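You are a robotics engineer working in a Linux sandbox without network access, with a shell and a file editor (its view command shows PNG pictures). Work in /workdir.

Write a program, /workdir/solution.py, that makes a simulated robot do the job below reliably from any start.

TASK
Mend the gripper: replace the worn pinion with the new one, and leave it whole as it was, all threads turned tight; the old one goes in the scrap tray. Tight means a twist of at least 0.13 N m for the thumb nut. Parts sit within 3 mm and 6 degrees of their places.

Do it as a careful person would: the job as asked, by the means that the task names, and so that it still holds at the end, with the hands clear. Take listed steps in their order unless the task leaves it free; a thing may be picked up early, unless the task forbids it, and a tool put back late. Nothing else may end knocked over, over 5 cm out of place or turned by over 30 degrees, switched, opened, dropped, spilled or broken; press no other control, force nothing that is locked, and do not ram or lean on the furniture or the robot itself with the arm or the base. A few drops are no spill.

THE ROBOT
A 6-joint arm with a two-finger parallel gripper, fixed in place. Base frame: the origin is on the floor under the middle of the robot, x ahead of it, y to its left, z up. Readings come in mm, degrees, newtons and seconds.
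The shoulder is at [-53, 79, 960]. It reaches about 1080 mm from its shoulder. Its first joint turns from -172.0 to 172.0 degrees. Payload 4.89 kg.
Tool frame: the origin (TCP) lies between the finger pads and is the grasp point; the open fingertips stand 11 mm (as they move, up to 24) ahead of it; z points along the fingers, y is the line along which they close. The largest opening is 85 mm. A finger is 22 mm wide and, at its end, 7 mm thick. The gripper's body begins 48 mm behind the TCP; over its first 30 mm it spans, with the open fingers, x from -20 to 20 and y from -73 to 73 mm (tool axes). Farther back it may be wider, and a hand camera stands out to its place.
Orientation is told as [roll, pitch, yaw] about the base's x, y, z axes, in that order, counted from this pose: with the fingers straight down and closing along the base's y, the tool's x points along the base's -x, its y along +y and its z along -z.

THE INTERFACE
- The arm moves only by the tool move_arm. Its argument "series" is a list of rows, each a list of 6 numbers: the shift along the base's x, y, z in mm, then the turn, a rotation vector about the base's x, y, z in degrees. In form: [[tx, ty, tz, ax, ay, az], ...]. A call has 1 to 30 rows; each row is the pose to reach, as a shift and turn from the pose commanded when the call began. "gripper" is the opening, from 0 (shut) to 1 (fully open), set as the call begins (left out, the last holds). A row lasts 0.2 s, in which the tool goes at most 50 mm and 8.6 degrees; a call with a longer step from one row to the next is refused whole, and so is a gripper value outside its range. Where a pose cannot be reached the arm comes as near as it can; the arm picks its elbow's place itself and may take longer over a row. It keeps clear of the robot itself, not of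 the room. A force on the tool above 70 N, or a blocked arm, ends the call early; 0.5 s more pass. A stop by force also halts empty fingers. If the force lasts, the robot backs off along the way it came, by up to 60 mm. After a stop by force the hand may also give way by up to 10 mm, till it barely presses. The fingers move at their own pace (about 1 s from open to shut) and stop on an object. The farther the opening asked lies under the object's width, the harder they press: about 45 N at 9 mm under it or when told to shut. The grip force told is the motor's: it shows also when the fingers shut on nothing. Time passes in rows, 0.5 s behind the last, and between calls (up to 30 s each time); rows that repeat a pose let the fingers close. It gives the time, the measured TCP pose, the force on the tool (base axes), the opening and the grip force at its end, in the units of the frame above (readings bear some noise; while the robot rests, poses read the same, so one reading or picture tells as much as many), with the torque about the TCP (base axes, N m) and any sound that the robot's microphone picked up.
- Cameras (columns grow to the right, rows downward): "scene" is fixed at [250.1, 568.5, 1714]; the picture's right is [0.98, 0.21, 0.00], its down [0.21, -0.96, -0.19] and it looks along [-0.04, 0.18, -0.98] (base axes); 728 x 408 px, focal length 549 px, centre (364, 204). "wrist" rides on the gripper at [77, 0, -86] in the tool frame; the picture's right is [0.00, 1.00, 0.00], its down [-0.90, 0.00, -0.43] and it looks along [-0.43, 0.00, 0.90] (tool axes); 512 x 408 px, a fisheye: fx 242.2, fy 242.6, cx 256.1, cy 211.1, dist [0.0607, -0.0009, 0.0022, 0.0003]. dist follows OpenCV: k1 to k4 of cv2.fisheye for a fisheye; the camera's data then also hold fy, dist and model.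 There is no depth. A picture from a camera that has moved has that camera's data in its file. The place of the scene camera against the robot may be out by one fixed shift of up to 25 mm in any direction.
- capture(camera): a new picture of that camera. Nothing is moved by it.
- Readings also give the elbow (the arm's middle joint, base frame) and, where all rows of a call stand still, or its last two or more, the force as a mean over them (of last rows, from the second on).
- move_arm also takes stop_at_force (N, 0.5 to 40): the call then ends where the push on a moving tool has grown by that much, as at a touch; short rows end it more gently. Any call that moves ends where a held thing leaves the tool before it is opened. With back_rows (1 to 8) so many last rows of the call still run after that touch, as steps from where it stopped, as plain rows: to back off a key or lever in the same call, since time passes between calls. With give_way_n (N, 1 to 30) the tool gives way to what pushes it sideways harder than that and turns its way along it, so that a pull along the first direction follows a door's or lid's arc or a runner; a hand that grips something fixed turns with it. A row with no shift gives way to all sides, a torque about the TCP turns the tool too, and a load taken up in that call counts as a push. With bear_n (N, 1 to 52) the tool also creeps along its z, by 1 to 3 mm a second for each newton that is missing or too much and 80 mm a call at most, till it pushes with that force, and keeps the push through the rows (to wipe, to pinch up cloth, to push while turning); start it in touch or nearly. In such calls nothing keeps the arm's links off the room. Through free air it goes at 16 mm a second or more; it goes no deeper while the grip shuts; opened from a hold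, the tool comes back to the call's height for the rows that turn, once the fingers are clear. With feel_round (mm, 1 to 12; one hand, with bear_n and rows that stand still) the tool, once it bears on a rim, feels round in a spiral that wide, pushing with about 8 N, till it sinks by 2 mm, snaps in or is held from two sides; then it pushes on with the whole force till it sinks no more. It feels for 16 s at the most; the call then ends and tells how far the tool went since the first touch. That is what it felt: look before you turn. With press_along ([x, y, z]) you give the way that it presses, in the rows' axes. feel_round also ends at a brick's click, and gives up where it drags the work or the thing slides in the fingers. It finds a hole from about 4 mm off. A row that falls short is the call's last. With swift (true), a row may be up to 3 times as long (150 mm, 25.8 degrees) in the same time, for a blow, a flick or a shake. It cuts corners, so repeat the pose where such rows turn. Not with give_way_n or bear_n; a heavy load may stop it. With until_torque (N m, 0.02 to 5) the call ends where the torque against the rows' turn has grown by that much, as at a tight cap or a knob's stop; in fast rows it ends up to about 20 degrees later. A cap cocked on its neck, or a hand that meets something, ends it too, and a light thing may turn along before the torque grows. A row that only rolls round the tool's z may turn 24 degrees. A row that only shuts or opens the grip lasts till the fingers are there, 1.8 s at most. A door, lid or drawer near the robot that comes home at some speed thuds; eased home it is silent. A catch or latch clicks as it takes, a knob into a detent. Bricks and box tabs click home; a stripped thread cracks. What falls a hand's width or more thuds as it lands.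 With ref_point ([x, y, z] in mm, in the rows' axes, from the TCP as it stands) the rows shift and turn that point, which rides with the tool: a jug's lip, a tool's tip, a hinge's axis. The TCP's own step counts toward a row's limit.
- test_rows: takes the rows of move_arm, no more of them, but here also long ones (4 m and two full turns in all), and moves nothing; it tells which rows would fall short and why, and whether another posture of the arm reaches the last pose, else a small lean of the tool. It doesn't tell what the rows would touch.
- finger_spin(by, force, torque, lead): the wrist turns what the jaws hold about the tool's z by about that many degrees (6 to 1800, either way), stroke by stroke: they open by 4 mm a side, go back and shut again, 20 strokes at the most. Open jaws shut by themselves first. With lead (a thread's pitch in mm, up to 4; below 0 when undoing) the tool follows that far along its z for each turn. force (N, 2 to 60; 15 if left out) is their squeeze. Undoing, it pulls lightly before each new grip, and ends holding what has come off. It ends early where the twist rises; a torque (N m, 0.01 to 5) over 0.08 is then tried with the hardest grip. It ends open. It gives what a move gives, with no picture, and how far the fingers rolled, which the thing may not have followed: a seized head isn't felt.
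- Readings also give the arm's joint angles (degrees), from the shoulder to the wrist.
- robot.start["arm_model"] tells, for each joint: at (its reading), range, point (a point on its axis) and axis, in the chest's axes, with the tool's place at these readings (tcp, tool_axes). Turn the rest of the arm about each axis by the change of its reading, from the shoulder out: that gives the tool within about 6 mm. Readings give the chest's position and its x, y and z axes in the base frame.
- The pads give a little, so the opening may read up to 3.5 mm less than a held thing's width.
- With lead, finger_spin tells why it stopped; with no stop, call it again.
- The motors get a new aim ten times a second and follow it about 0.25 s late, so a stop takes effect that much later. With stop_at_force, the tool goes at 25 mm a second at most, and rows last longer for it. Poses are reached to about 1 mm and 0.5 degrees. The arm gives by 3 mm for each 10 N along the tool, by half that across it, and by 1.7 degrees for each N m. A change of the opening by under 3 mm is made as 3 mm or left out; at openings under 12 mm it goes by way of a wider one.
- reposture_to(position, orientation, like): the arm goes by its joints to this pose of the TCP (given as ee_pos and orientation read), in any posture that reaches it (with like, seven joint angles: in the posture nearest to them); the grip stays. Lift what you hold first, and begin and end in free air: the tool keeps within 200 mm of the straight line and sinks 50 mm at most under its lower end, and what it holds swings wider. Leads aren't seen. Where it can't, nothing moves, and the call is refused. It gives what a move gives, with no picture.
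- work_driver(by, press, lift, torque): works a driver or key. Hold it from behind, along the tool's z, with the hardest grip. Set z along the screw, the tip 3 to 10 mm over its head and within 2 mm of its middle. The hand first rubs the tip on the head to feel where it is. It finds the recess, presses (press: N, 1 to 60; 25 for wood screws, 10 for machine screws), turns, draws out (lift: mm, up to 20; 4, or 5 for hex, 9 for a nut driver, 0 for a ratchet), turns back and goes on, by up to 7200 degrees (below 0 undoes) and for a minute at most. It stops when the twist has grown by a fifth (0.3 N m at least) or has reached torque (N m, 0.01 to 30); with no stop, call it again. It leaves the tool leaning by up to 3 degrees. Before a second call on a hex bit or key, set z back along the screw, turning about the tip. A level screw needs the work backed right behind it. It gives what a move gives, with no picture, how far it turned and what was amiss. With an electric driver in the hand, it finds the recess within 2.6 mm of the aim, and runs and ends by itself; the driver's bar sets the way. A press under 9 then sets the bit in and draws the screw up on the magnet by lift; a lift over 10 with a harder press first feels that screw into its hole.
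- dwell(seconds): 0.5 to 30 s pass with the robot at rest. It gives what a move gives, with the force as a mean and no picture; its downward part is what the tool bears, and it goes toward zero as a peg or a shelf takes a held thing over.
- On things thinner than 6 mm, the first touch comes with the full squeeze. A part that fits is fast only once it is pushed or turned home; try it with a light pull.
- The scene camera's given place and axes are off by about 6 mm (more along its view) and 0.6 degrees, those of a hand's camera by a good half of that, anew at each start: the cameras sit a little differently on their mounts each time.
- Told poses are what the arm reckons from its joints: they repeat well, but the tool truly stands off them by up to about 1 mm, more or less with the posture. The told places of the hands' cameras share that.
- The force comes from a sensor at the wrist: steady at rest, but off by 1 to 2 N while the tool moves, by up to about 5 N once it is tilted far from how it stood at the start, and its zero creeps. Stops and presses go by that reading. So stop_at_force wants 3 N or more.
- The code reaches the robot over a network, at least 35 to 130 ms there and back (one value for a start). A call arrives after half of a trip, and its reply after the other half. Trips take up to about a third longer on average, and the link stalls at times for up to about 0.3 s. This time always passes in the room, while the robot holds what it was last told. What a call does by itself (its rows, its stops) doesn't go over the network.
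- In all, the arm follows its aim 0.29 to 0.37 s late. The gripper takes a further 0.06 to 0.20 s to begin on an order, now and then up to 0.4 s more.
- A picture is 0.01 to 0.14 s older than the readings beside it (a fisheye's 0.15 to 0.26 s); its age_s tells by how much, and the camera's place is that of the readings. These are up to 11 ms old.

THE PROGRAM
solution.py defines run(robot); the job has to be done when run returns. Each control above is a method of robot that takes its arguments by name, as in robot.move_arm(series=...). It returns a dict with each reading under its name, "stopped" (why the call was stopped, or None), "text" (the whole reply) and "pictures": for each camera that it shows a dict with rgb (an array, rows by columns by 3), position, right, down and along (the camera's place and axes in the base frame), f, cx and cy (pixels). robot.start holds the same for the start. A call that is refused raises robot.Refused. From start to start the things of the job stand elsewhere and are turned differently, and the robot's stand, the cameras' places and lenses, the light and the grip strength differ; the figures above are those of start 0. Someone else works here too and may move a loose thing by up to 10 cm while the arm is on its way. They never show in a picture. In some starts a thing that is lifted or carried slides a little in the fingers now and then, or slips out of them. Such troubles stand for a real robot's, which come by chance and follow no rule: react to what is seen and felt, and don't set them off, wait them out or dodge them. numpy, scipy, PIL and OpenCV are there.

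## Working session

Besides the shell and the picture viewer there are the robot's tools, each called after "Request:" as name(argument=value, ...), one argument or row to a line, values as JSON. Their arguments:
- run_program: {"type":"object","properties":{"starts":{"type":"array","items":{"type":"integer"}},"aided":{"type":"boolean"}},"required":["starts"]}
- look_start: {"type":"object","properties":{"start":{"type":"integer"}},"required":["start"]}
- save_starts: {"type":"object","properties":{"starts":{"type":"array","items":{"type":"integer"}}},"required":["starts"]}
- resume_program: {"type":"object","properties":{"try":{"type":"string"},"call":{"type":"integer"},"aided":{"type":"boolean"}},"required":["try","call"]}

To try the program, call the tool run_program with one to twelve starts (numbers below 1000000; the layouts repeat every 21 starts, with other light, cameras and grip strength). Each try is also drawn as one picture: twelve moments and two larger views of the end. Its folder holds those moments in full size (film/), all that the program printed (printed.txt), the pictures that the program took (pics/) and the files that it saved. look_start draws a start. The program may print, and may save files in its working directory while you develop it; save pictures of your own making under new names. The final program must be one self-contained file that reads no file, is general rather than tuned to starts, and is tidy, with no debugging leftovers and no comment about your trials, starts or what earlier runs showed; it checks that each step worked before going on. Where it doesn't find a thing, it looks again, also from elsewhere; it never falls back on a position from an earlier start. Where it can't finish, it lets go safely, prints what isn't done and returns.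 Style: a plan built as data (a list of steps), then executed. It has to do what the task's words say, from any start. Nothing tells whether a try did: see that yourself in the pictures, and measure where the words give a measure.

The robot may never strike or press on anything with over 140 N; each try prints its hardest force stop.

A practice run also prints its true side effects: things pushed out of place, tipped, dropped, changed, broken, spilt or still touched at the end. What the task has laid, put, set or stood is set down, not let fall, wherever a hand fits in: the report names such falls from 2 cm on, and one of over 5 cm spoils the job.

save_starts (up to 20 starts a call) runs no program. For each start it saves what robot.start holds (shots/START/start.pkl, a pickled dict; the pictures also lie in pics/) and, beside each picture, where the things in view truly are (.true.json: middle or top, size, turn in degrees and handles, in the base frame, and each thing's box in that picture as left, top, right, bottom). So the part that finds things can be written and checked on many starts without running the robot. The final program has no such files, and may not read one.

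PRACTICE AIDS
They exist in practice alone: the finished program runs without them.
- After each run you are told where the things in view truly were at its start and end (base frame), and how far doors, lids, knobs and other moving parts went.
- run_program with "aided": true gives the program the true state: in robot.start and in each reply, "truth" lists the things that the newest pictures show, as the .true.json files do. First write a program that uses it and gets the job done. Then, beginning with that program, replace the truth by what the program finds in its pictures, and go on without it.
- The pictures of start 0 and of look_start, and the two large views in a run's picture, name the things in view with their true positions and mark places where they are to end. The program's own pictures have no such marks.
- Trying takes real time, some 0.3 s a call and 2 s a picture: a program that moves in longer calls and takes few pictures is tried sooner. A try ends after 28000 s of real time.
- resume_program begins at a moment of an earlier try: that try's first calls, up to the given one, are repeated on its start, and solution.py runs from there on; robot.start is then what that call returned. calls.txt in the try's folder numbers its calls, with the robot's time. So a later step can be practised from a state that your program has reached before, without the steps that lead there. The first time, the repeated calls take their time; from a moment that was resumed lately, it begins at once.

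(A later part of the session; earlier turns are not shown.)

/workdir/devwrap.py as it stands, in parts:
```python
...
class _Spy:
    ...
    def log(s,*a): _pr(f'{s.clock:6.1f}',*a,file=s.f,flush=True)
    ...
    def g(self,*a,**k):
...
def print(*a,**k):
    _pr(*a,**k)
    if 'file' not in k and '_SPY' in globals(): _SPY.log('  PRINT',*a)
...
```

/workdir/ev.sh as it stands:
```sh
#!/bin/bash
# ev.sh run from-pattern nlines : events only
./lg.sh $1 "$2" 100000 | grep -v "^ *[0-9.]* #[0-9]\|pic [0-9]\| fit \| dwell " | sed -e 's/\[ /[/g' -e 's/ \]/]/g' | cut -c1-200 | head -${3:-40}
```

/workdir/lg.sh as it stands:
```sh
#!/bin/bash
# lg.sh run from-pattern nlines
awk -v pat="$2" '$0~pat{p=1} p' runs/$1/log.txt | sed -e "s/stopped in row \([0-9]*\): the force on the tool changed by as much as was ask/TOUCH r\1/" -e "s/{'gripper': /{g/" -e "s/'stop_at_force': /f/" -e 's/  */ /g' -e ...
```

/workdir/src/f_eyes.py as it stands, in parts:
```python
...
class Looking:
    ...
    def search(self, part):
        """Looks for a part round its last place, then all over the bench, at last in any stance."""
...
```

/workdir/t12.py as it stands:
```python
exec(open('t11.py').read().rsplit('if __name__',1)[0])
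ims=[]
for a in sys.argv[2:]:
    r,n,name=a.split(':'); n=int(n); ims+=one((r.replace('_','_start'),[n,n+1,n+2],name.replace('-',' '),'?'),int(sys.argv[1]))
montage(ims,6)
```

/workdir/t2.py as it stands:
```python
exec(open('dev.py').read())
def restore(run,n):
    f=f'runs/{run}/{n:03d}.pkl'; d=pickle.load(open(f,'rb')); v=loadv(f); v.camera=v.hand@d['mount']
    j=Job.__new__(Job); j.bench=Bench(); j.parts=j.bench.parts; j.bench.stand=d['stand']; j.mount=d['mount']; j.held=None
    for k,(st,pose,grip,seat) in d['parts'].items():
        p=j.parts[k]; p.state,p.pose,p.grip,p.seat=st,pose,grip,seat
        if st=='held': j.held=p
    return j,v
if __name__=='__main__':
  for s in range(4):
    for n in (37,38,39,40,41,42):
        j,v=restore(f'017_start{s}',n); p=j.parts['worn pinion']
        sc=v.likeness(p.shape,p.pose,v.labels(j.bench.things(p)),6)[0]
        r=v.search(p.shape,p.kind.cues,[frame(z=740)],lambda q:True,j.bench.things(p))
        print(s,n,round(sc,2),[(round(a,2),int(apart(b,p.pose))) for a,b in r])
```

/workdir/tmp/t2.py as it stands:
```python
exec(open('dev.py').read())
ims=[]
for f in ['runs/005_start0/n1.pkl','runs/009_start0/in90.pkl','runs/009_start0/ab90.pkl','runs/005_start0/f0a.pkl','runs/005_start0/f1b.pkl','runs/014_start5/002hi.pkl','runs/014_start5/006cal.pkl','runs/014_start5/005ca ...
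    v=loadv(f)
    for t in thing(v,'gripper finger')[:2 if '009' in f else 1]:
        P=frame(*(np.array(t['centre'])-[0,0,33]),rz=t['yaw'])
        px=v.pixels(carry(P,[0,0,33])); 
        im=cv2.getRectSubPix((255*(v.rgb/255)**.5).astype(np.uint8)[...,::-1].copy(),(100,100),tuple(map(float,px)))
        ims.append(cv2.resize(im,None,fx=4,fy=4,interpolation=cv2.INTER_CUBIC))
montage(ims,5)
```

Request:
run_program(
  starts=[60,127,128,129,130,131,132,133,134,135,143,146],
  aided=true,
)

```text
start 60: the program ran to its end; ended at 1026 s after 581 calls; force stops 0; side effects: none; picture: runs/033_start60/film.png
truly, at the start (base frame, mm): new pinion middle [184.0, 684.0, 751.0], turned 79.0 degrees; gear cover middle [160.0, 820.0, 835.0], turned 0.0 degrees; thumb nut middle [82.0, 820.0, 850.0], turned 0.0 degrees; gripper finger middle [121.0, 820.0, 876.0], turned 0.0 degrees; thumb nut middle [238.0, 820.0, 850.0], turned 0.0 degrees; gripper finger middle [199.0, 820.0, 876.0], turned -180.0 degrees; scrap tray top [410.0, 710.0, 744.0], turned 0.0 degrees
truly, at the end (base frame, mm): gear cover middle [160.0, 820.0, 835.0], turned 0.0 degrees; thumb nut middle [82.0, 820.0, 850.0], turned -109.0 degrees; gripper finger middle [122.0, 820.0, 876.0], turned 0.0 degrees; thumb nut middle [238.0, 820.0, 850.0], turned 18.0 degrees; gripper finger middle [199.0, 820.0, 876.0], turned -180.0 degrees; worn pinion middle [410.0, 710.0, 755.0], turned 0.0 degrees; scrap tray top [410.0, 710.0, 744.0], turned 0.0 degrees; leaflet middle [181.0, 1074.0, 873.0], turned -16.0 degrees; scrap tray middle [410.0, 710.0, 752.0], turned 0.0 degrees
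remove left finger: it slipped out of the jaws; trying again
unscrew right nut: it slipped out of the jaws; trying again
click_on right finger: it slipped out of the jaws; trying again
The gripper is mended, and the worn pinion lies in the scrap tray.
clock 1026.2

start 127: the program ran to its end; ended at 1603 s after 870 calls; force stops 0; side effects: none; picture: runs/033_start127/film.png
truly, at the start (base frame, mm): new pinion middle [25.0, 796.0, 751.0], turned 143.0 degrees; gear cover middle [210.0, 870.0, 835.0], turned 0.0 degrees; thumb nut middle [132.0, 870.0, 850.0], turned 0.0 degrees; gripper finger middle [171.0, 870.0, 876.0], turned 0.0 degrees; thumb nut middle [288.0, 870.0, 850.0], turned 0.0 degrees; gripper finger middle [249.0, 870.0, 876.0], turned -180.0 degrees; scrap tray top [460.0, 760.0, 744.0], turned 0.0 degrees
truly, at the end (base frame, mm): gear cover middle [210.0, 870.0, 835.0], turned 0.0 degrees; thumb nut middle [132.0, 870.0, 850.0], turned 50.0 degrees; gripper finger middle [172.0, 870.0, 876.0], turned 0.0 degrees; thumb nut middle [288.0, 870.0, 850.0], turned 134.0 degrees; gripper finger middle [249.0, 870.0, 876.0], turned -180.0 degrees; worn pinion middle [458.0, 759.0, 755.0], turned 0.0 degrees; scrap tray top [460.0, 760.0, 744.0], turned 0.0 degrees; leaflet middle [137.0, 1106.0, 873.0], turned -2.0 degrees; scrap tray middle [460.0, 760.0, 752.0], turned 0.0 degrees
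remove right finger: it slipped out of the jaws; trying again
unscrew right nut: it slipped out of the jaws; trying again
remove cover: it slipped out of the jaws; trying again
remove cover: it slipped out of the jaws; trying again
put_in new pinion: the jaws shut to 0 mm, not to about 16 mm; trying again
put_in new pinion: it would not stay put to be picked up; trying again
put_in new pinion: it would not stay put to be picked up; trying again
put_in new pinion: it would not stay put to be picked up; trying again
put_in new pinion: it slipped out of the jaws; trying again
put_in cover: it slipped out of the jaws; trying again
screw_on left nut: it slipped out of the jaws; trying again
screw_on right nut: it slipped out of the jaws; trying again
click_on right finger: it slipped out of the jaws; trying again
The gripper is mended, and the worn pinion lies in the scrap tray.
clock 1603.3

start 128: the program ran to its end; ended at 420 s after 181 calls; force stops 0; side effects: none; picture: runs/033_start128/film.png
truly, at the start (base frame, mm): new pinion middle [246.0, 850.0, 751.0], turned 117.0 degrees; gear cover middle [310.0, 770.0, 835.0], turned 0.0 degrees; thumb nut middle [232.0, 770.0, 850.0], turned 0.0 degrees; gripper finger middle [271.0, 770.0, 876.0], turned 0.0 degrees; thumb nut middle [388.0, 770.0, 850.0], turned 0.0 degrees; gripper finger middle [349.0, 770.0, 876.0], turned -180.0 degrees; scrap tray top [560.0, 660.0, 744.0], turned 0.0 degrees
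truly, at the end (base frame, mm): new pinion middle [246.0, 850.0, 751.0], turned 117.0 degrees; gear cover middle [310.0, 770.0, 835.0], turned 0.0 degrees; toothed slide middle [301.0, 765.0, 835.0], turned 0.0 degrees; toothed slide middle [319.0, 775.0, 835.0], turned -180.0 degrees; thumb nut middle [232.0, 770.0, 850.0], turned 0.0 degrees; gripper finger middle [151.0, 700.0, 773.0], turned 0.0 degrees; thumb nut middle [388.0, 770.0, 850.0], turned 0.0 degrees; gripper finger middle [264.0, 771.0, 865.0], turned -180.0 degrees; scrap tray top [560.0, 660.0, 744.0], turned 0.0 degrees; scrap tray middle [560.0, 660.0, 752.0], turned 0.0 degrees
remove right finger: it slipped out of the jaws; trying again
Stopped: the right finger was not found. Not done: remove right finger; unscrew left nut; unscrew right nut; remove cover; scrap worn pinion; put_in new pinion; put_in cover; screw_on left nut; screw_on right nut; click_on left finger; click_on right finger; scrap worn pinion; check
clock 420.3

start 129: the program ran to its end; ended at 1416 s after 724 calls; force stops 0; side effects: none; picture: runs/033_start129/film.png
truly, at the start (base frame, mm): new pinion middle [70.0, 689.0, 751.0], turned -178.0 degrees; gear cover middle [210.0, 820.0, 835.0], turned 0.0 degrees; thumb nut middle [132.0, 820.0, 850.0], turned 0.0 degrees; gripper finger middle [171.0, 820.0, 876.0], turned 0.0 degrees; thumb nut middle [288.0, 820.0, 850.0], turned 0.0 degrees; gripper finger middle [249.0, 820.0, 876.0], turned -180.0 degrees; scrap tray top [372.0, 804.0, 744.0], turned -158.0 degrees
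truly, at the end (base frame, mm): gear cover middle [210.0, 820.0, 835.0], turned 0.0 degrees; thumb nut middle [132.0, 820.0, 850.0], turned -132.0 degrees; gripper finger middle [172.0, 820.0, 876.0], turned 0.0 degrees; thumb nut middle [288.0, 820.0, 850.0], turned 20.0 degrees; gripper finger middle [249.0, 820.0, 876.0], turned -180.0 degrees; worn pinion middle [371.0, 803.0, 755.0], turned 30.0 degrees; scrap tray top [372.0, 804.0, 744.0], turned -158.0 degrees; leaflet middle [277.0, 1071.0, 873.0], turned -3.0 degrees; scrap tray middle [372.0, 804.0, 752.0], turned -158.0 degrees; tennis ball middle [562.0, 777.0, 777.0], turned 23.0 degrees; blue dish middle [562.0, 777.0, 751.0], turned 23.0 degrees
unscrew left nut: it slipped out of the jaws; trying again
put_in new pinion: it slipped out of the jaws; trying again
screw_on left nut: it slipped out of the jaws; trying again
click_on left finger: it slipped out of the jaws; trying again
click_on left finger: it slipped out of the jaws; trying again
The gripper is mended, and the worn pinion lies in the scrap tray.
clock 1415.4

start 130: the program ran to its end; ended at 1484 s after 811 calls; force stops 0; side effects: service pinion on the floor; picture: runs/033_start130/film.png
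truly, at the start (base frame, mm): new pinion middle [459.0, 509.0, 751.0], turned -75.0 degrees; gear cover middle [728.0, 502.0, 835.0], turned -45.0 degrees; thumb nut middle [673.0, 557.0, 850.0], turned -45.0 degrees; gripper finger middle [701.0, 529.0, 876.0], turned -45.0 degrees; thumb nut middle [783.0, 447.0, 850.0], turned -45.0 degrees; gripper finger middle [756.0, 475.0, 876.0], turned 135.0 degrees; scrap tray top [827.0, 247.0, 744.0], turned -45.0 degrees
truly, at the end (base frame, mm): new pinion middle [163.0, 396.0, 16.0], turned 68.0 degrees; gear cover middle [640.0, 386.0, 760.0], turned -45.0 degrees; toothed slide middle [718.0, 505.0, 835.0], turned -45.0 degrees; toothed slide middle [738.0, 499.0, 835.0], turned 135.0 degrees; thumb nut middle [503.0, 620.0, 747.0], turned 114.0 degrees; gripper finger middle [556.0, 554.0, 773.0], turned -45.0 degrees; thumb nut middle [841.0, 408.0, 747.0], turned 25.0 degrees; gripper finger middle [615.0, 644.0, 773.0], turned 136.0 degrees; worn pinion middle [826.0, 247.0, 755.0], turned -45.0 degrees; scrap tray top [827.0, 247.0, 744.0], turned -45.0 degrees; leaflet middle [852.0, 686.0, 873.0], turned -43.0 degrees; tennis ball middle [973.0, 292.0, 777.0], turned -13.0 degrees; blue dish middle [973.0, 292.0, 751.0], turned -13.0 degrees; scrap tray middle [827.0, 247.0, 752.0], turned -45.0 degrees
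remove right finger: it slipped out of the jaws; trying again
unscrew left nut: it slipped out of the jaws; trying again
unscrew right nut: it slipped out of the jaws; trying again
remove cover: it slipped out of the jaws; trying again
put_in new pinion: it slipped out of the jaws; trying again
put_in new pinion: there is no reaching over the place to be looked at; trying again
put_in new pinion: there is no reaching over the place to be looked at; trying again
put_in new pinion: there is no reaching over the place to be looked at; trying again
put_in new pinion: there is no reaching over the place to be looked at; trying again
put_in new pinion: there is no reaching over the place to be looked at; trying again
put_in new pinion: there is no reaching over the place to be looked at; trying again
put_in new pinion: there is no reaching over the place to be looked at; trying again
put_in new pinion: there is no reaching over the place to be looked at; trying again
Stopped: there were too many setbacks. Not done: put_in new pinion; put_in cover; screw_on left nut; screw_on right nut; click_on left finger; click_on right finger; scrap worn pinion; check
clock 1484.1

start 131: the program ran to its end; ended at 1081 s after 596 calls; force stops 0; side effects: none; picture: runs/033_start131/film.png
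truly, at the start (base frame, mm): new pinion middle [94.0, 640.0, 751.0], turned 177.0 degrees; gear cover middle [210.0, 820.0, 835.0], turned 0.0 degrees; toothed slide middle [201.0, 815.0, 835.0], turned 0.0 degrees; toothed slide middle [219.0, 825.0, 835.0], turned -180.0 degrees; thumb nut middle [132.0, 820.0, 850.0], turned 0.0 degrees; gripper finger middle [171.0, 820.0, 876.0], turned 0.0 degrees; thumb nut middle [288.0, 820.0, 850.0], turned 0.0 degrees; gripper finger middle [249.0, 820.0, 876.0], turned -180.0 degrees; scrap tray top [351.0, 812.0, 744.0], turned -146.0 degrees
truly, at the end (base frame, mm): gear cover middle [210.0, 820.0, 835.0], turned 0.0 degrees; thumb nut middle [132.0, 820.0, 850.0], turned 143.0 degrees; gripper finger middle [172.0, 820.0, 876.0], turned 0.0 degrees; thumb nut middle [288.0, 820.0, 850.0], turned 19.0 degrees; gripper finger middle [248.0, 820.0, 876.0], turned -180.0 degrees; worn pinion middle [351.0, 812.0, 755.0], turned 180.0 degrees; scrap tray top [351.0, 812.0, 744.0], turned -146.0 degrees; scrap tray middle [351.0, 812.0, 752.0], turned -146.0 degrees; leaflet middle [228.0, 1115.0, 873.0], turned 6.0 degrees; tennis ball middle [586.0, 785.0, 777.0], turned -13.0 degrees; blue dish middle [586.0, 785.0, 751.0], turned -13.0 degrees
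unscrew right nut: it slipped out of the jaws; trying again
unscrew right nut: something on the bench has been moved; trying again
remove cover: it slipped out of the jaws; trying again
click_on right finger: it slipped out of the jaws; trying again
The gripper is mended, and the worn pinion lies in the scrap tray.
clock 1080.7

start 132: the program ran to its end; ended at 1399 s after 735 calls; force stops 0; side effects: none; picture: runs/033_start132/film.png
truly, at the start (base frame, mm): new pinion middle [373.0, 631.0, 751.0], turned 158.0 degrees; gear cover middle [260.0, 720.0, 835.0], turned 0.0 degrees; toothed slide middle [269.0, 725.0, 835.0], turned -180.0 degrees; thumb nut middle [182.0, 720.0, 850.0], turned 0.0 degrees; gripper finger middle [221.0, 720.0, 876.0], turned 0.0 degrees; thumb nut middle [338.0, 720.0, 850.0], turned 0.0 degrees; gripper finger middle [299.0, 720.0, 876.0], turned -180.0 degrees; scrap tray top [510.0, 610.0, 744.0], turned 0.0 degrees
truly, at the end (base frame, mm): gear cover middle [260.0, 720.0, 835.0], turned 0.0 degrees; thumb nut middle [182.0, 720.0, 850.0], turned 71.0 degrees; gripper finger middle [222.0, 720.0, 876.0], turned 0.0 degrees; thumb nut middle [338.0, 720.0, 850.0], turned 30.0 degrees; gripper finger middle [299.0, 720.0, 876.0], turned -180.0 degrees; worn pinion middle [510.0, 610.0, 755.0], turned 0.0 degrees; scrap tray top [510.0, 610.0, 744.0], turned 0.0 degrees; leaflet middle [167.0, 931.0, 873.0], turned 6.0 degrees; scrap tray middle [510.0, 610.0, 752.0], turned 0.0 degrees; tennis ball middle [639.0, 736.0, 777.0], turned -14.0 degrees; blue dish middle [639.0, 736.0, 751.0], turned -14.0 degrees
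remove left finger: it slipped out of the jaws; trying again
remove cover: it slipped out of the jaws; trying again
click_on left finger: it slipped out of the jaws; trying again
click_on right finger: it slipped out of the jaws; trying again
The gripper is mended, and the worn pinion lies in the scrap tray.
clock 1398.5

start 133: the program ran to its end; ended at 1076 s after 623 calls; force stops 0; side effects: none; picture: runs/033_start133/film.png
truly, at the start (base frame, mm): new pinion middle [303.0, 797.0, 751.0], turned -110.0 degrees; gear cover middle [160.0, 770.0, 835.0], turned 0.0 degrees; toothed slide middle [169.0, 775.0, 835.0], turned -180.0 degrees; thumb nut middle [82.0, 770.0, 850.0], turned 0.0 degrees; gripper finger middle [121.0, 770.0, 876.0], turned 0.0 degrees; thumb nut middle [238.0, 770.0, 850.0], turned 0.0 degrees; gripper finger middle [199.0, 770.0, 876.0], turned -180.0 degrees; scrap tray top [297.0, 697.0, 744.0], turned 6.0 degrees; scrap tray middle [297.0, 697.0, 752.0], turned 6.0 degrees
truly, at the end (base frame, mm): gear cover middle [160.0, 770.0, 835.0], turned 0.0 degrees; thumb nut middle [82.0, 770.0, 850.0], turned -161.0 degrees; gripper finger middle [122.0, 770.0, 876.0], turned 0.0 degrees; thumb nut middle [238.0, 770.0, 850.0], turned 29.0 degrees; gripper finger middle [199.0, 770.0, 876.0], turned -179.0 degrees; worn pinion middle [297.0, 697.0, 755.0], turned 0.0 degrees; scrap tray top [297.0, 697.0, 744.0], turned 5.0 degrees; scrap tray middle [297.0, 697.0, 752.0], turned 5.0 degrees; leaflet middle [29.0, 1021.0, 873.0], turned -7.0 degrees; tennis ball middle [515.0, 801.0, 777.0], turned 11.0 degrees; blue dish middle [515.0, 801.0, 751.0], turned 11.0 degrees
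remove left finger: it slipped out of the jaws; trying again
unscrew right nut: it slipped out of the jaws; trying again
put_in new pinion: it slipped out of the jaws; trying again
screw_on left nut: it slipped out of the jaws; trying again
The gripper is mended, and the worn pinion lies in the scrap tray.
clock 1075.8

start 134: the program ran to its end; ended at 1230 s after 707 calls; force stops 0; side effects: none; picture: runs/033_start134/film.png
truly, at the start (base frame, mm): new pinion middle [253.0, 934.0, 751.0], turned 68.0 degrees; gear cover middle [210.0, 820.0, 835.0], turned 0.0 degrees; thumb nut middle [132.0, 820.0, 850.0], turned 0.0 degrees; gripper finger middle [171.0, 820.0, 876.0], turned 0.0 degrees; thumb nut middle [288.0, 820.0, 850.0], turned 0.0 degrees; gripper finger middle [249.0, 820.0, 876.0], turned -180.0 degrees; scrap tray top [460.0, 710.0, 744.0], turned 0.0 degrees
truly, at the end (base frame, mm): gear cover middle [210.0, 820.0, 835.0], turned 0.0 degrees; thumb nut middle [132.0, 820.0, 850.0], turned 50.0 degrees; gripper finger middle [171.0, 820.0, 876.0], turned 0.0 degrees; thumb nut middle [288.0, 820.0, 850.0], turned 97.0 degrees; gripper finger middle [249.0, 820.0, 876.0], turned -180.0 degrees; worn pinion middle [461.0, 711.0, 755.0], turned 0.0 degrees; scrap tray top [460.0, 710.0, 744.0], turned 0.0 degrees; leaflet middle [195.0, 1102.0, 873.0], turned 9.0 degrees; scrap tray middle [460.0, 710.0, 752.0], turned 0.0 degrees; tennis ball middle [520.0, 922.0, 777.0], turned 14.0 degrees; blue dish middle [520.0, 922.0, 751.0], turned 14.0 degrees
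remove right finger: it slipped out of the jaws; trying again
unscrew left nut: it slipped out of the jaws; trying again
screw_on right nut: the jaws shut to 0 mm, not to about 21 mm; trying again
click_on right finger: it slipped out of the jaws; trying again
The gripper is mended, and the worn pinion lies in the scrap tray.
clock 1230.4

start 135: the program ran to its end; ended at 2590 s after 1588 calls; force stops 0; side effects: none; picture: runs/033_start135/film.png
truly, at the start (base frame, mm): new pinion middle [86.0, 651.0, 751.0], turned -63.0 degrees; gear cover middle [260.0, 720.0, 835.0], turned 0.0 degrees; toothed slide middle [269.0, 725.0, 835.0], turned -180.0 degrees; thumb nut middle [182.0, 720.0, 850.0], turned 0.0 degrees; gripper finger middle [221.0, 720.0, 876.0], turned 0.0 degrees; thumb nut middle [338.0, 720.0, 850.0], turned 0.0 degrees; gripper finger middle [299.0, 720.0, 876.0], turned -180.0 degrees; scrap tray top [510.0, 610.0, 744.0], turned 0.0 degrees
truly, at the end (base frame, mm): new pinion middle [86.0, 651.0, 751.0], turned -63.0 degrees; gear cover middle [260.0, 720.0, 835.0], turned 0.0 degrees; toothed slide middle [251.0, 715.0, 835.0], turned 0.0 degrees; toothed slide middle [269.0, 725.0, 835.0], turned -180.0 degrees; thumb nut middle [40.0, 695.0, 747.0], turned 72.0 degrees; gripper finger middle [61.0, 785.0, 773.0], turned 0.0 degrees; thumb nut middle [380.0, 560.0, 747.0], turned -22.0 degrees; gripper finger middle [59.0, 560.0, 773.0], turned -180.0 degrees; worn pinion middle [260.0, 720.0, 826.0], turned 0.0 degrees; scrap tray top [513.0, 610.0, 744.0], turned 2.0 degrees; scrap tray middle [513.0, 610.0, 752.0], turned 2.0 degrees; tennis ball middle [553.0, 782.0, 777.0], turned -18.0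 degrees; blue dish middle [553.0, 782.0, 751.0], turned -18.0 degrees; leaflet middle [212.0, 936.0, 873.0], turned -19.0 degrees
remove left finger: it slipped out of the jaws; trying again
unscrew right nut: it slipped out of the jaws; trying again
unscrew right nut: it does not stand on the bench; trying again
unscrew right nut: it does not stand on the bench; trying again
unscrew right nut: the jaws shut to 0 mm, not to about 21 mm; trying again
unscrew right nut: it does not stand on the bench; trying again
unscrew right nut: it does not stand on the bench; trying again
unscrew right nut: it does not stand on the bench; trying again
unscrew right nut: it does not stand on the bench; trying again
unscrew right nut: it does not stand on the bench; trying again
Stopped: there were too many setbacks. Not done: unscrew right nut; remove cover; scrap worn pinion; put_in new pinion; put_in cover; screw_on left nut; screw_on right nut; click_on left finger; click_on right finger; scrap worn pinion; check
clock 2590.0

start 143: the program ran to its end; ended at 1037 s after 487 calls; force stops 0; side effects: none; picture: runs/033_start143/film.png
truly, at the start (base frame, mm): new pinion middle [585.0, 632.0, 751.0], turned 36.0 degrees; gear cover middle [728.0, 502.0, 835.0], turned -45.0 degrees; thumb nut middle [673.0, 557.0, 850.0], turned -45.0 degrees; gripper finger middle [701.0, 529.0, 876.0], turned -45.0 degrees; thumb nut middle [783.0, 447.0, 850.0], turned -45.0 degrees; gripper finger middle [756.0, 475.0, 876.0], turned 135.0 degrees; scrap tray top [676.0, 372.0, 744.0], turned -133.0 degrees; scrap tray middle [676.0, 372.0, 752.0], turned -133.0 degrees
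truly, at the end (base frame, mm): 
remove left finger: it slipped out of the jaws; trying again
unscrew left nut: it slipped out of the jaws; trying again
put_in new pinion: it slipped out of the jaws; trying again
put_in cover: it slipped out of the jaws; trying again
put_in cover: the hand met something on its way in; trying again
Stopped: the cover was not found. Not done: put_in cover; screw_on left nut; screw_on right nut; click_on left finger; click_on right finger; scrap worn pinion; check
clock 1036.7

start 146: the program ran to its end; ended at 1102 s after 623 calls; force stops 0; side effects: none; picture: runs/033_start146/film.png
truly, at the start (base frame, mm): new pinion middle [58.0, 719.0, 751.0], turned -43.0 degrees; gear cover middle [210.0, 720.0, 835.0], turned 0.0 degrees; thumb nut middle [132.0, 720.0, 850.0], turned 0.0 degrees; gripper finger middle [171.0, 720.0, 876.0], turned 0.0 degrees; thumb nut middle [288.0, 720.0, 850.0], turned 0.0 degrees; gripper finger middle [249.0, 720.0, 876.0], turned -180.0 degrees; scrap tray top [460.0, 610.0, 744.0], turned 0.0 degrees
truly, at the end (base frame, mm): gear cover middle [210.0, 720.0, 835.0], turned 0.0 degrees; thumb nut middle [132.0, 720.0, 850.0], turned -88.0 degrees; gripper finger middle [172.0, 720.0, 876.0], turned 0.0 degrees; thumb nut middle [288.0, 720.0, 850.0], turned 36.0 degrees; gripper finger middle [248.0, 720.0, 876.0], turned 180.0 degrees; worn pinion middle [460.0, 611.0, 755.0], turned 0.0 degrees; scrap tray top [460.0, 610.0, 744.0], turned 0.0 degrees; leaflet middle [301.0, 947.0, 873.0], turned 17.0 degrees; scrap tray middle [460.0, 610.0, 752.0], turned 0.0 degrees
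screw_on left nut: it slipped out of the jaws; trying again
click_on right finger: it has slid in the jaws; trying again
click_on right finger: it slipped out of the jaws; trying again
click_on right finger: it did not come down on the place that was meant; trying again
The gripper is mended, and the worn pinion lies in the scrap tray.
clock 1102.0
```

```bash
cd /workdir; ./ev.sh 033_start135 "STEP..'unscrew', 'right" 44 | cut -c1-185
```

```text
 266.6 == STEP ('unscrew' 'right nut')
 276.8 > in_seat True right nut mounted [337.94 720.03 842.87 0. 0. 0.08] err [-0.06 0.03 0.37] dyaw 0.1 true [338. 720. 850.] y0.0 t0 est t0
 374.5 ## INJECTED DROP right nut [350.0 685.3 905.6] [90. -35. 91.]
 377.1 PRINT unscrew right nut: it slipped out of the jaws; trying again
 398.1 merit 1.49 tilt 180
 398.1 > examine True right nut loose [452.17 530.78 754.92 180. 0. 173.97] err [-0.83 -0.22 0.42] dyaw -0.0 true [453. 531. 747.] y-13.0 t180 est t180
 398.1 > find right nut loose [452.17 530.78 754.92 180. 0. 173.97] err [-0.83 -0.22 0.42] dyaw -0.0 true [453. 531. 747.] y-13.0 t180 est t180
 410.9 > still_there True right nut loose [452.17 530.78 754.92 180. 0. 173.97] err [-0.83 -0.22 0.42] dyaw -0.0 true [453. 531. 747.] y-13.0 t180 est t180
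 412.2 hold lean -44 cost 0 w 21 at [192. -189. -67.]
 419.6 > seize right nut held [-1.59 0.1 -14.86 0. -136.3 60.] err [-0.19 0.14 0.24] dyaw 0.0 true [453. 531. 762.] y-11.0 t179 est t180
 423.7 > inspect right nut held [-1.63 0.17 -13.97 0. -136.56 60.] err [-0.21 -0.09 0.86] dyaw -0.0 true [380. 560. 781.] y-10.0 t179 est t180
 429.8 > let_go right nut loose [380.09 560.79 755.46 -164.3 73.15 126.] err [0.09 -0.19 -0.04] dyaw -0.0 true [380. 561. 748.] y-10.0 t179 est t180
 445.8 merit 1.49 tilt 180
 445.8 > examine True right nut loose [379.88 560.72 754.92 180. 0. -165.77] err [-0.12 -0.28 -0.58] dyaw 0.2 true [380. 561. 748.] y-10.0 t179 est t180
 455.5 > still_there True right nut loose [379.88 560.72 754.92 180. 0. -165.77] err [-0.12 -0.28 -0.58] dyaw 0.2 true [380. 561. 748.] y-10.0 t179 est t180
 457.0 hold lean -44 cost 0 w 21 at [120. -159. -67.]
 464.3 > seize right nut held [-1.02 0.11 -14.74 0. -136.02 120.] err [-0.29 0.3 0.79] dyaw -0.0 true [380. 561. 762.] y-8.0 t180 est t180
 467.8 > inspect right nut held [-1.07 0.15 -14.75 0. -136.2 120.] err [0.08 -0.12 0.05] dyaw -0.1 true [380. 560. 781.] y-8.0 t180 est t180
 474.0 > let_go right nut loose [380.69 559.5 755.58 173.01 48.96 -134.2] err [-0.3 0.48 1.08] dyaw -0.2 true [381. 559. 747.] y-8.0 t180 est t180
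 489.4 merit 1.49 tilt 180
 489.4 > examine True right nut loose [381.06 559.26 754.92 180. 0. -166.13] err [0.06 0.26 0.42] dyaw -0.1 true [381. 559. 747.] y-8.0 t180 est t180
 498.9 > still_there True right nut loose [381.06 559.26 754.92 180. 0. -166.13] err [0.06 0.26 0.42] dyaw -0.1 true [381. 559. 747.] y-8.0 t180 est t180
 500.4 hold lean -44 cost 0 w 21 at [121. -161. -67.]
 507.6 > seize right nut held [-1.47 0.1 -14.16 0. -135.93 120.] err [0.23 0.35 0.51] dyaw -0.2 true [381. 559. 762.] y-8.0 t180 est t180
 511.2 > inspect right nut held [-1.5 0.13 -14.1 0. -136.01 120.] err [-0.82 0.08 -0.26] dyaw 0.5 true [381. 560. 781.] y-8.0 t180 est t180
 517.2 > let_go right nut loose [380.48 560.66 755.24 -170.83 56.32 157.48] err [-0.52 0.68 0.74] dyaw 0.5 true [381. 560. 747.] y-8.0 t180 est t180
 533.0 merit 1.51 tilt 180
 533.0 > examine True right nut loose [380.33 560.46 754.92 180. 0. -166.02] err [-0.67 0.46 0.42] dyaw -0.0 true [381. 560. 747.] y-8.0 t180 est t180
 542.9 > still_there True right nut loose [380.33 560.46 754.92 180. 0. -166.02] err [-0.67 0.46 0.42] dyaw -0.0 true [381. 560. 747.] y-8.0 t180 est t180
 544.3 hold lean -44 cost 0 w 21 at [120. -160. -67.]
 551.6 > seize right nut held [-1.18 0.11 -14.57 0. -136.16 120.] err [-0.04 0.47 0.48] dyaw -0.1 true [380. 560. 763.] y-7.0 t180 est t180
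 555.3 > inspect right nut held [-1.25 0.15 -14.52 0. -136.38 120.] err [-0.57 -0.29 0.27] dyaw -0.1 true [381. 560. 781.] y-7.0 t180 est t180
 561.4 > let_go right nut loose [380.44 559.77 755.07 -172.84 -49.24 -134.1] err [0.43 -0.19 0.57] dyaw -0.1 true [380. 560. 747.] y-7.0 t180 est t180
 576.8 merit 1.55 tilt 180
 576.8 > examine True right nut loose [380.14 559.52 754.92 180. 0. -166.1] err [0.14 -0.48 0.42] dyaw -0.1 true [380. 560. 747.] y-7.0 t180 est t180
 586.3 > still_there True right nut loose [380.14 559.52 754.92 180. 0. -166.1] err [0.14 -0.48 0.42] dyaw -0.1 true [380. 560. 747.] y-7.0 t180 est t180
 587.7 hold lean -44 cost 0 w 21 at [120. -161. -67.]
 594.9 > seize right nut held [-1.97 0.08 -14.76 0. -136.27 120.] err [-0.58 0.72 0.28] dyaw -0.3 true [380. 559. 762.] y-6.0 t180 est t180
 598.5 > inspect right nut held [-2.04 0.13 -14.5 0. -136.55 120.] err [-0.37 -0.38 0.52] dyaw 0.2 true [380. 560. 781.] y-6.0 t180 est t180
 604.3 > let_go right nut loose [379.46 559.89 755.42 -140.23 -112.25 -88.78] err [-0.57 -0.08 0.92] dyaw 0.2 true [380. 560. 747.] y-6.0 t180 est t180
 619.8 merit 1.50 tilt 180
 619.8 > examine True right nut loose [379.6 559.77 754.92 180. 0. -161.99] err [-0.4 -0.23 0.42] dyaw 0.0 true [380. 560. 747.] y-6.0 t180 est t180
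 629.6 > still_there True right nut loose [379.6 559.77 754.92 180. 0. -161.99] err [-0.4 -0.23 0.42] dyaw 0.0 true [380. 560. 747.] y-6.0 t180 est t180
 631.1 hold lean -44 cost 0 w 21 at [119. -160. -67.]
```

```bash
cd /workdir; ./ev.sh 033_start128 "STEP..'remove', 'right" 16 | cut -c1-185; echo; ./ev.sh 033_start143 "STEP..'put_in', 'cover" 20 | cut -c1-185; echo; ./ev.sh 033_start130 "STEP..'put_in', 'new" 22 | cut -c1-185
```

```text
 81.1 == STEP ('remove' 'right finger')
 89.9 hold lean 0.0 cost 0 w 22 at [39. 0. 61.]
 98.9 > seize right finger held [0.41 0.1 -29.03 0. 0.18 -180.] err [0.44 -0.5 -0.02] dyaw 0.2 true [349. 770. 894.] y-180.0 t0 est t0
 101.3 ## INJECTED DROP right finger [240.0 779.2 914.1] [-70. 10. 99.]
 104.0 PRINT remove right finger: it slipped out of the jaws; trying again
 128.7 merit 0.25 tilt 142
 128.7 > examine False right finger lost [240.16 779.3 945.47 -0. 0.48 -179.8] err [-24.56 8.3 113.48] dyaw 0.2 true [264. 771. 865.] y-180.0 t80 est t0
 177.2 merit 0.88 tilt 87
 177.2 > examine False right finger lost [240.16 779.3 945.47 -0. 0.48 -179.8] err [-24.56 8.3 113.48] dyaw 0.2 true [264. 771. 865.] y-180.0 t80 est t0
 221.0 merit 0.70 tilt 87
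 221.0 > examine False right finger lost [240.16 779.3 945.47 -0. 0.48 -179.8] err [-24.56 8.3 113.48] dyaw 0.2 true [264. 771. 865.] y-180.0 t80 est t0
 250.2 merit 0.64 tilt 90
 250.2 > examine False right finger lost [240.16 779.3 945.47 -0. 0.48 -179.8] err [-24.56 8.3 113.48] dyaw 0.2 true [264. 771. 865.] y-180.0 t80 est t0
 273.0 merit 0.67 tilt 92
 273.0 > examine False right finger lost [240.16 779.3 945.47 -0. 0.48 -179.8] err [-24.56 8.3 113.48] dyaw 0.2 true [264. 771. 865.] y-180.0 t80 est t0
 306.9 merit 0.46 tilt 92

 573.4 == STEP ('put_in' 'cover')
 577.8 > still_there True cover loose [513.44 513.27 739.93 -0.04 -0.18 -45.07] err [-0.62 0.28 0.27] dyaw -0.1 true [514. 513. 760.] y-45.0 t0 est t0
 579.5 hold lean 0 cost 0 w 26 at [-160. -144. -55.]
 588.2 > seize cover held [0.33 -0.19 -52.83 -0. -0.03 0.] err [-0.77 0.06 0.32] dyaw 0.1 true [514. 513. 806.] y-45.0 t0 est t0
 591.9 ## INJECTED DROP cover [656.3 506.3 934.7] [-53. -48. 120.]
 594.5 !! insert cover Slipped('it slipped out of the jaws')
 594.5 PRINT put_in cover: it slipped out of the jaws; trying again
 630.8 merit 1.41 tilt 160
 630.8 > examine True cover loose [627.02 484.58 780.15 -41.35 154.69 75.58] err [-0.3 0.37 -1.99] dyaw -57.4 true [634. 486. 763.] y-47.0 t170 est t160
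 630.8 > find cover loose [627.02 484.58 780.15 -41.35 154.69 75.58] err [-0.3 0.37 -1.99] dyaw -57.4 true [634. 486. 763.] y-47.0 t170 est t160
 655.5 > still_there True cover loose [627.02 484.58 780.15 -41.35 154.69 75.58] err [-0.3 0.37 -1.99] dyaw -57.4 true [634. 486. 763.] y-47.0 t170 est t160
 657.1 hold lean -15 cost 184 w 70 rough at [-55. -78. -54.]
 666.6 > seize cover held [56.5 -20.89 -7.63 -165.77 -9.91 -155.64] err [-6.89 -9.04 12.33] dyaw -70.2 true [636. 492. 791.] y-36.0 t173 est t161
 676.0 > let_go cover loose [505.54 511.09 801.23 -43.57 154.66 77.22] err [-4.98 -16.08 22.03] dyaw -72.8 true [517. 529. 760.] y-30.0 t180 est t161
 691.1 merit 1.18 tilt 0
 691.1 > examine False cover lost [505.54 511.09 801.23 -43.57 154.66 77.22] err [-4.98 -16.08 22.03] dyaw -72.8 true [517. 529. 760.] y-30.0 t180 est t161
 731.0 merit 1.57 tilt 180
 731.0 > examine True cover loose [516.11 528.94 781.44 173.31 -46.91 179.96] err [-0.93 -0.21 1.09] dyaw 30.0 true [517. 529. 760.] y-30.0 t180 est t180
 731.0 > find cover loose [516.11 528.94 781.44 173.31 -46.91 179.96] err [-0.93 -0.21 1.09] dyaw 30.0 true [517. 529. 760.] y-30.0 t180 est t180
 759.8 > still_there True cover loose [516.11 528.94 781.44 173.31 -46.91 179.96] err [-0.93 -0.21 1.09] dyaw 30.0 true [517. 529. 760.] y-30.0 t180 est t180

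 709.5 == STEP ('put_in' 'new pinion')
 715.6 > still_there True new pinion loose [459. 508.44 739.92 0. 0. 2.47] err [-0. -0.56 0.42] dyaw 0.3 true [459. 509. 751.] y-75.0 t0 est t0
 717.1 hold lean 0 cost 0 w 16 at [-195. -185. -63.]
 725.0 > seize new pinion held [0.46 0.17 -36.29 0. -0.03 51.43] err [0.39 -0.27 -0.39] dyaw -1.5 true [459. 509. 781.] y-73.0 t0 est t0
 727.3 ## INJECTED DROP new pinion [470.9 508.1 918.1] [-186. -177. 103.]
 729.7 !! insert new pinion Slipped('it slipped out of the jaws')
 729.7 PRINT put_in new pinion: it slipped out of the jaws; trying again
 763.0 merit 0.87 tilt 125
 763.0 > examine False new pinion lost [471.01 508.01 941.31 0.2 0.18 3.03] err [308.04 111.97 936.81] dyaw 12.2 true [163. 396. 16.] y68.0 t90 est t0
 786.8 merit 0.80 tilt 125
 786.8 > examine False new pinion lost [471.01 508.01 941.31 0.2 0.18 3.03] err [308.04 111.97 936.81] dyaw 12.2 true [163. 396. 16.] y68.0 t90 est t0
 796.3 !! examine new pinion Setback('there is no reaching over the place to be looked at')
 796.3 !! find new pinion Setback('there is no reaching over the place to be looked at')
 796.3 PRINT put_in new pinion: there is no reaching over the place to be looked at; trying again
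 827.8 merit 0.82 tilt 180
 827.8 > examine False new pinion lost [471.01 508.01 941.31 0.2 0.18 3.03] err [308.04 111.97 936.81] dyaw 12.2 true [163. 396. 16.] y68.0 t90 est t0
 843.7 !! examine new pinion Setback('there is no reaching over the place to be looked at')
 843.7 !! find new pinion Setback('there is no reaching over the place to be looked at')
 843.7 PRINT put_in new pinion: there is no reaching over the place to be looked at; trying again
 874.8 merit 0.83 tilt 180
 874.8 > examine False new pinion lost [471.01 508.01 941.31 0.2 0.18 3.03] err [308.04 111.97 936.81] dyaw 12.2 true [163. 396. 16.] y68.0 t90 est t0
 898.1 merit 0.81 tilt 125
```

```bash
cd /workdir; python3 - <<'E'
import glob,re
for f in sorted(glob.glob('runs/0[23]*/log.txt')):
    L=open(f).read().split('\n'); g=None
    for i,l in enumerate(L):
        m=re.search(r"^ *([\d.]+) +#\d+ n\d+ (\{.*?\}) (\[.*?\])",l)
        if not m: continue
        if "'gripper': 0}" in m[2] and 'left the tool' not in l: g=(float(m[1]),eval(m[3]))
        if 'left the tool' in l and 'gripper' not in m[2] and not any('INJECTED' in x for x in L[i-3:i+2]):
            p=eval(m[3]); nxt=[x for x in L[i:i+4] if 'PRINT' in x]
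            print(f[5:17],nxt[0].split('PRINT')[1].split(':')[0] if nxt else '', 'dt %.1f'%(float(m[1])-g[0]),'moved',[round(a-b) for a,b in zip(p,g[1])],'z',p[2])
E
grep -h "let_go.*nut.*t1[5-8][0-9] est\|seize.*nut.*t1[5-8][0-9] est" runs/02[456]*/log.txt | cut -c1-175 | sed 's/  */ /g' | head -12
```

```text
021_start1/l  dt 26.6 moved [-186, 45, 23] z 796.5
023_start10/  dt 3.3 moved [-2, -2, 120] z 887.8
023_start4/l  dt 4.9 moved [-71, 85, 43] z 915.4
023_start6/l  dt 9.9 moved [0, 0, 16] z 889.5
023_start6/l  dt 3.8 moved [-2, -2, 50] z 924.1
023_start6/l  dt 3.7 moved [-1, -1, 53] z 927.2
023_start6/l  dt 2.9 moved [-81, 2, 30] z 903.8
023_start6/l  dt 2.6 moved [-81, 2, 30] z 905.0
023_start6/l  dt 2.8 moved [-73, 2, 31] z 904.6
024_start25/  screw_on left nut dt 18.5 moved [157, -100, 163] z 930.5
024_start31/  unscrew right nut dt 1.1 moved [0, 1, 14] z 885.1
024_start31/  unscrew right nut dt 3.1 moved [1, 1, 18] z 889.2
024_start31/  screw_on right nut dt 3.9 moved [1, -1, 6] z 884.8
024_start31/  screw_on right nut dt 4.1 moved [2, 0, 6] z 884.3
024_start31/  dt 4.2 moved [-10, 10, 144] z 913.3
024_start33/  unscrew left nut dt 12.1 moved [-134, -82, 31] z 906.1
024_start39/  screw_on left nut dt 3.1 moved [0, 0, 23] z 788.1
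025_start51/  click_on right finger dt 4.2 moved [0, 0, 135] z 903.2
026_start66/  screw_on left nut dt 3.7 moved [0, 0, 119] z 885.1
032_start119  remove cover dt 3.6 moved [0, 0, 39] z 906.6
032_start121  unscrew right nut dt 12.1 moved [83, 5, -25] z 848.2
032_start121  put_in new pinion dt 5.3 moved [-108, 118, 134] z 909.2
033_start127  remove cover dt 3.1 moved [0, 0, 32] z 898.9
033_start129  unscrew left nut dt 12.6 moved [-102, -26, -16] z 857.6
033_start129  dt 5.4 moved [84, 79, 142] z 917.4
033_start129  screw_on left nut dt 4.3 moved [1, 0, 138] z 904.0
033_start129  click_on left finger dt 10.4 moved [-13, -6, 24] z 792.1
033_start130  unscrew left nut dt 12.2 moved [-158, 100, 18] z 892.1
033_start146  dt 4.5 moved [60, -25, 138] z 905.6
 978.9 > seize left nut held [ 5.83 0.19 -17.6 0. -153.61 60. ] err [ 0.44 -0.33 0.88] dyaw -0.2 true [ 43. 711. 762.] y-142.0 t180 est t180
```

```bash
cd /workdir; cat t11.py; grep -B12 "merit 0.88" runs/033_start128/log.txt | grep pic
```

```text
# offline test of judge on all logged examine triples
exec(open('t2.py').read().split("if __name__")[0])
import re,sys
from multiprocessing import Pool
cv2.setNumThreads(1)
TN=lambda name:{'cover':'gear cover'}.get(name,'gripper finger' if 'finger' in name else 'thumb nut' if 'nut' in name else name)
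def cases(pat,most=3):
    out=[]
    for f in sorted(glob.glob(f'runs/{pat}/log.txt')):
        run=f.split('/')[1]; pics=[]; cnt={}
        for l in open(f):
            m=re.search(r' pic (\d+)',l)
            if m: pics.append(int(m[1]))
            m=re.search(r'> examine (True|False) (.*?) (loose|lost).*true (\[.*?\])',l)
            if m:
                k=(m[2],m[4]); cnt[k]=cnt.get(k,0)+1
                if cnt[k]<=(most if m[1]=='False' else 1): out.append((run,pics[-3:],m[2],m[1]))
    return out
def one(c,show=False):
    run,ns,name,old=c
    j,_=restore(run,ns[0]); vs=[restore(run,n)[1] for n in ns]; p=j.parts[name]; p.fell=True
    near=np.mean([v.hand[:3,3] for v in vs],0); near[2]=j.bench.top+10
    t0=time.time(); merit,pose=j.judge(p,vs,near); c0=carry(pose,p.shape.middle)
    ts=[t for v in vs for t in v.truth if t['name']==TN(name) and not any(o is not p and o.kind is p.kind and o.state in('loose','mounted') and np.linalg.norm(carry(o.pose,o.shape.middle)-t['centre'])<8 for o in j.parts.values())]
    t=min(ts,key=lambda t:np.linalg.norm(c0-t['centre'])) if ts else None
    e=np.linalg.norm(c0-t['centre']) if t else -1
    s=f"{run[:3]}_{run[9:]} {ns[0]} {name} old {old[0]} merit {merit:.2f} err {e:.0f} tilt {tilt_of(pose):.0f}/{t and t['tilt']} off {t and np.linalg.norm((near-t['centre'])[:2]):.0f} st {t and carry(inv(j.bench.stand),t['centre']).round().astype(int)} {time.time()-t0:.0f}s" if t else f'{run} {ns} {name} merit {merit:.2f} no truth'
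    if show:
        a=[overlay(v,[(p.shape,pose)],2,(show,show)) for v in vs]
        for v in vs:
            w=copy(v); w.rgb=PAL[v.labels(j.bench.others(p))][...,::-1].astype(np.float32); a.append(overlay(w,[(p.shape,pose)],2,(show,show),g=1))
        print(s); return a
    return s
if __name__=='__main__':
    cs=cases(sys.argv[1]); print(len(cs))
    with Pool(2) as P:
        for s in P.imap(one,cs): print(s,flush=True)
 151.1     pic 020
 161.5     pic 021
 168.9     pic 022
 174.5     pic 023
 177.2     pic 024
```

```bash
cd /workdir; python3 t12.py 130 033_128:19:right-finger 033_128:22:right-finger; grep -n "pic 01[6-9]\|pic 02[0-2]" -B1 runs/033_start128/log.txt | grep "#" | cut -c1-100
```

```text
033_128 19 right finger old ? merit 0.80 err 1 tilt 79/80 off 55 st [-46   1  50] 9s
033_128 22 right finger old ? merit 0.88 err 1 tilt 87/80 off 100 st [-46   1  50] 16s
78- 119.5       #65 n15 {'gripper': 76} [249.3, 689.4, 872.8] [0.0, -0.3, 89.6] F [-0.7, -0.3, 0.2] 
81- 123.7       #69 n6 {'gripper': 76} [213.9, 698.7, 889.6] [-0.2, -0.2, 59.8] F [0.7, 0.4, 0.2] Mz
84- 127.6       #73 n4 {'gripper': 76} [231.6, 691.7, 873.0] [-0.2, -0.1, 74.7] F [0.3, 0.1, 0.6] Mz
89- 142.0       #77 n6 {'gripper': 76} [240.5, 834.6, 969.7] [-0.1, -0.2, 89.8] F [-0.4, 0.5, 0.0] M
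91- 150.0       #80 n14 {'gripper': 76} [296.0, 779.4, 950.5] [-0.1, 0.0, -0.1] F [-0.1, 0.4, 0.5] M
94- 160.4       #84 n14 {'gripper': 85} [90.7, 694.6, 1029.8] [-0.2, -0.2, 89.8] F [0.0, 0.4, -0.1] 
96- 167.8       #87 n13 {'gripper': 76} [334.0, 842.6, 872.8] [0.1, 0.1, 89.8] F [0.3, 0.0, 0.1] Mz 
```

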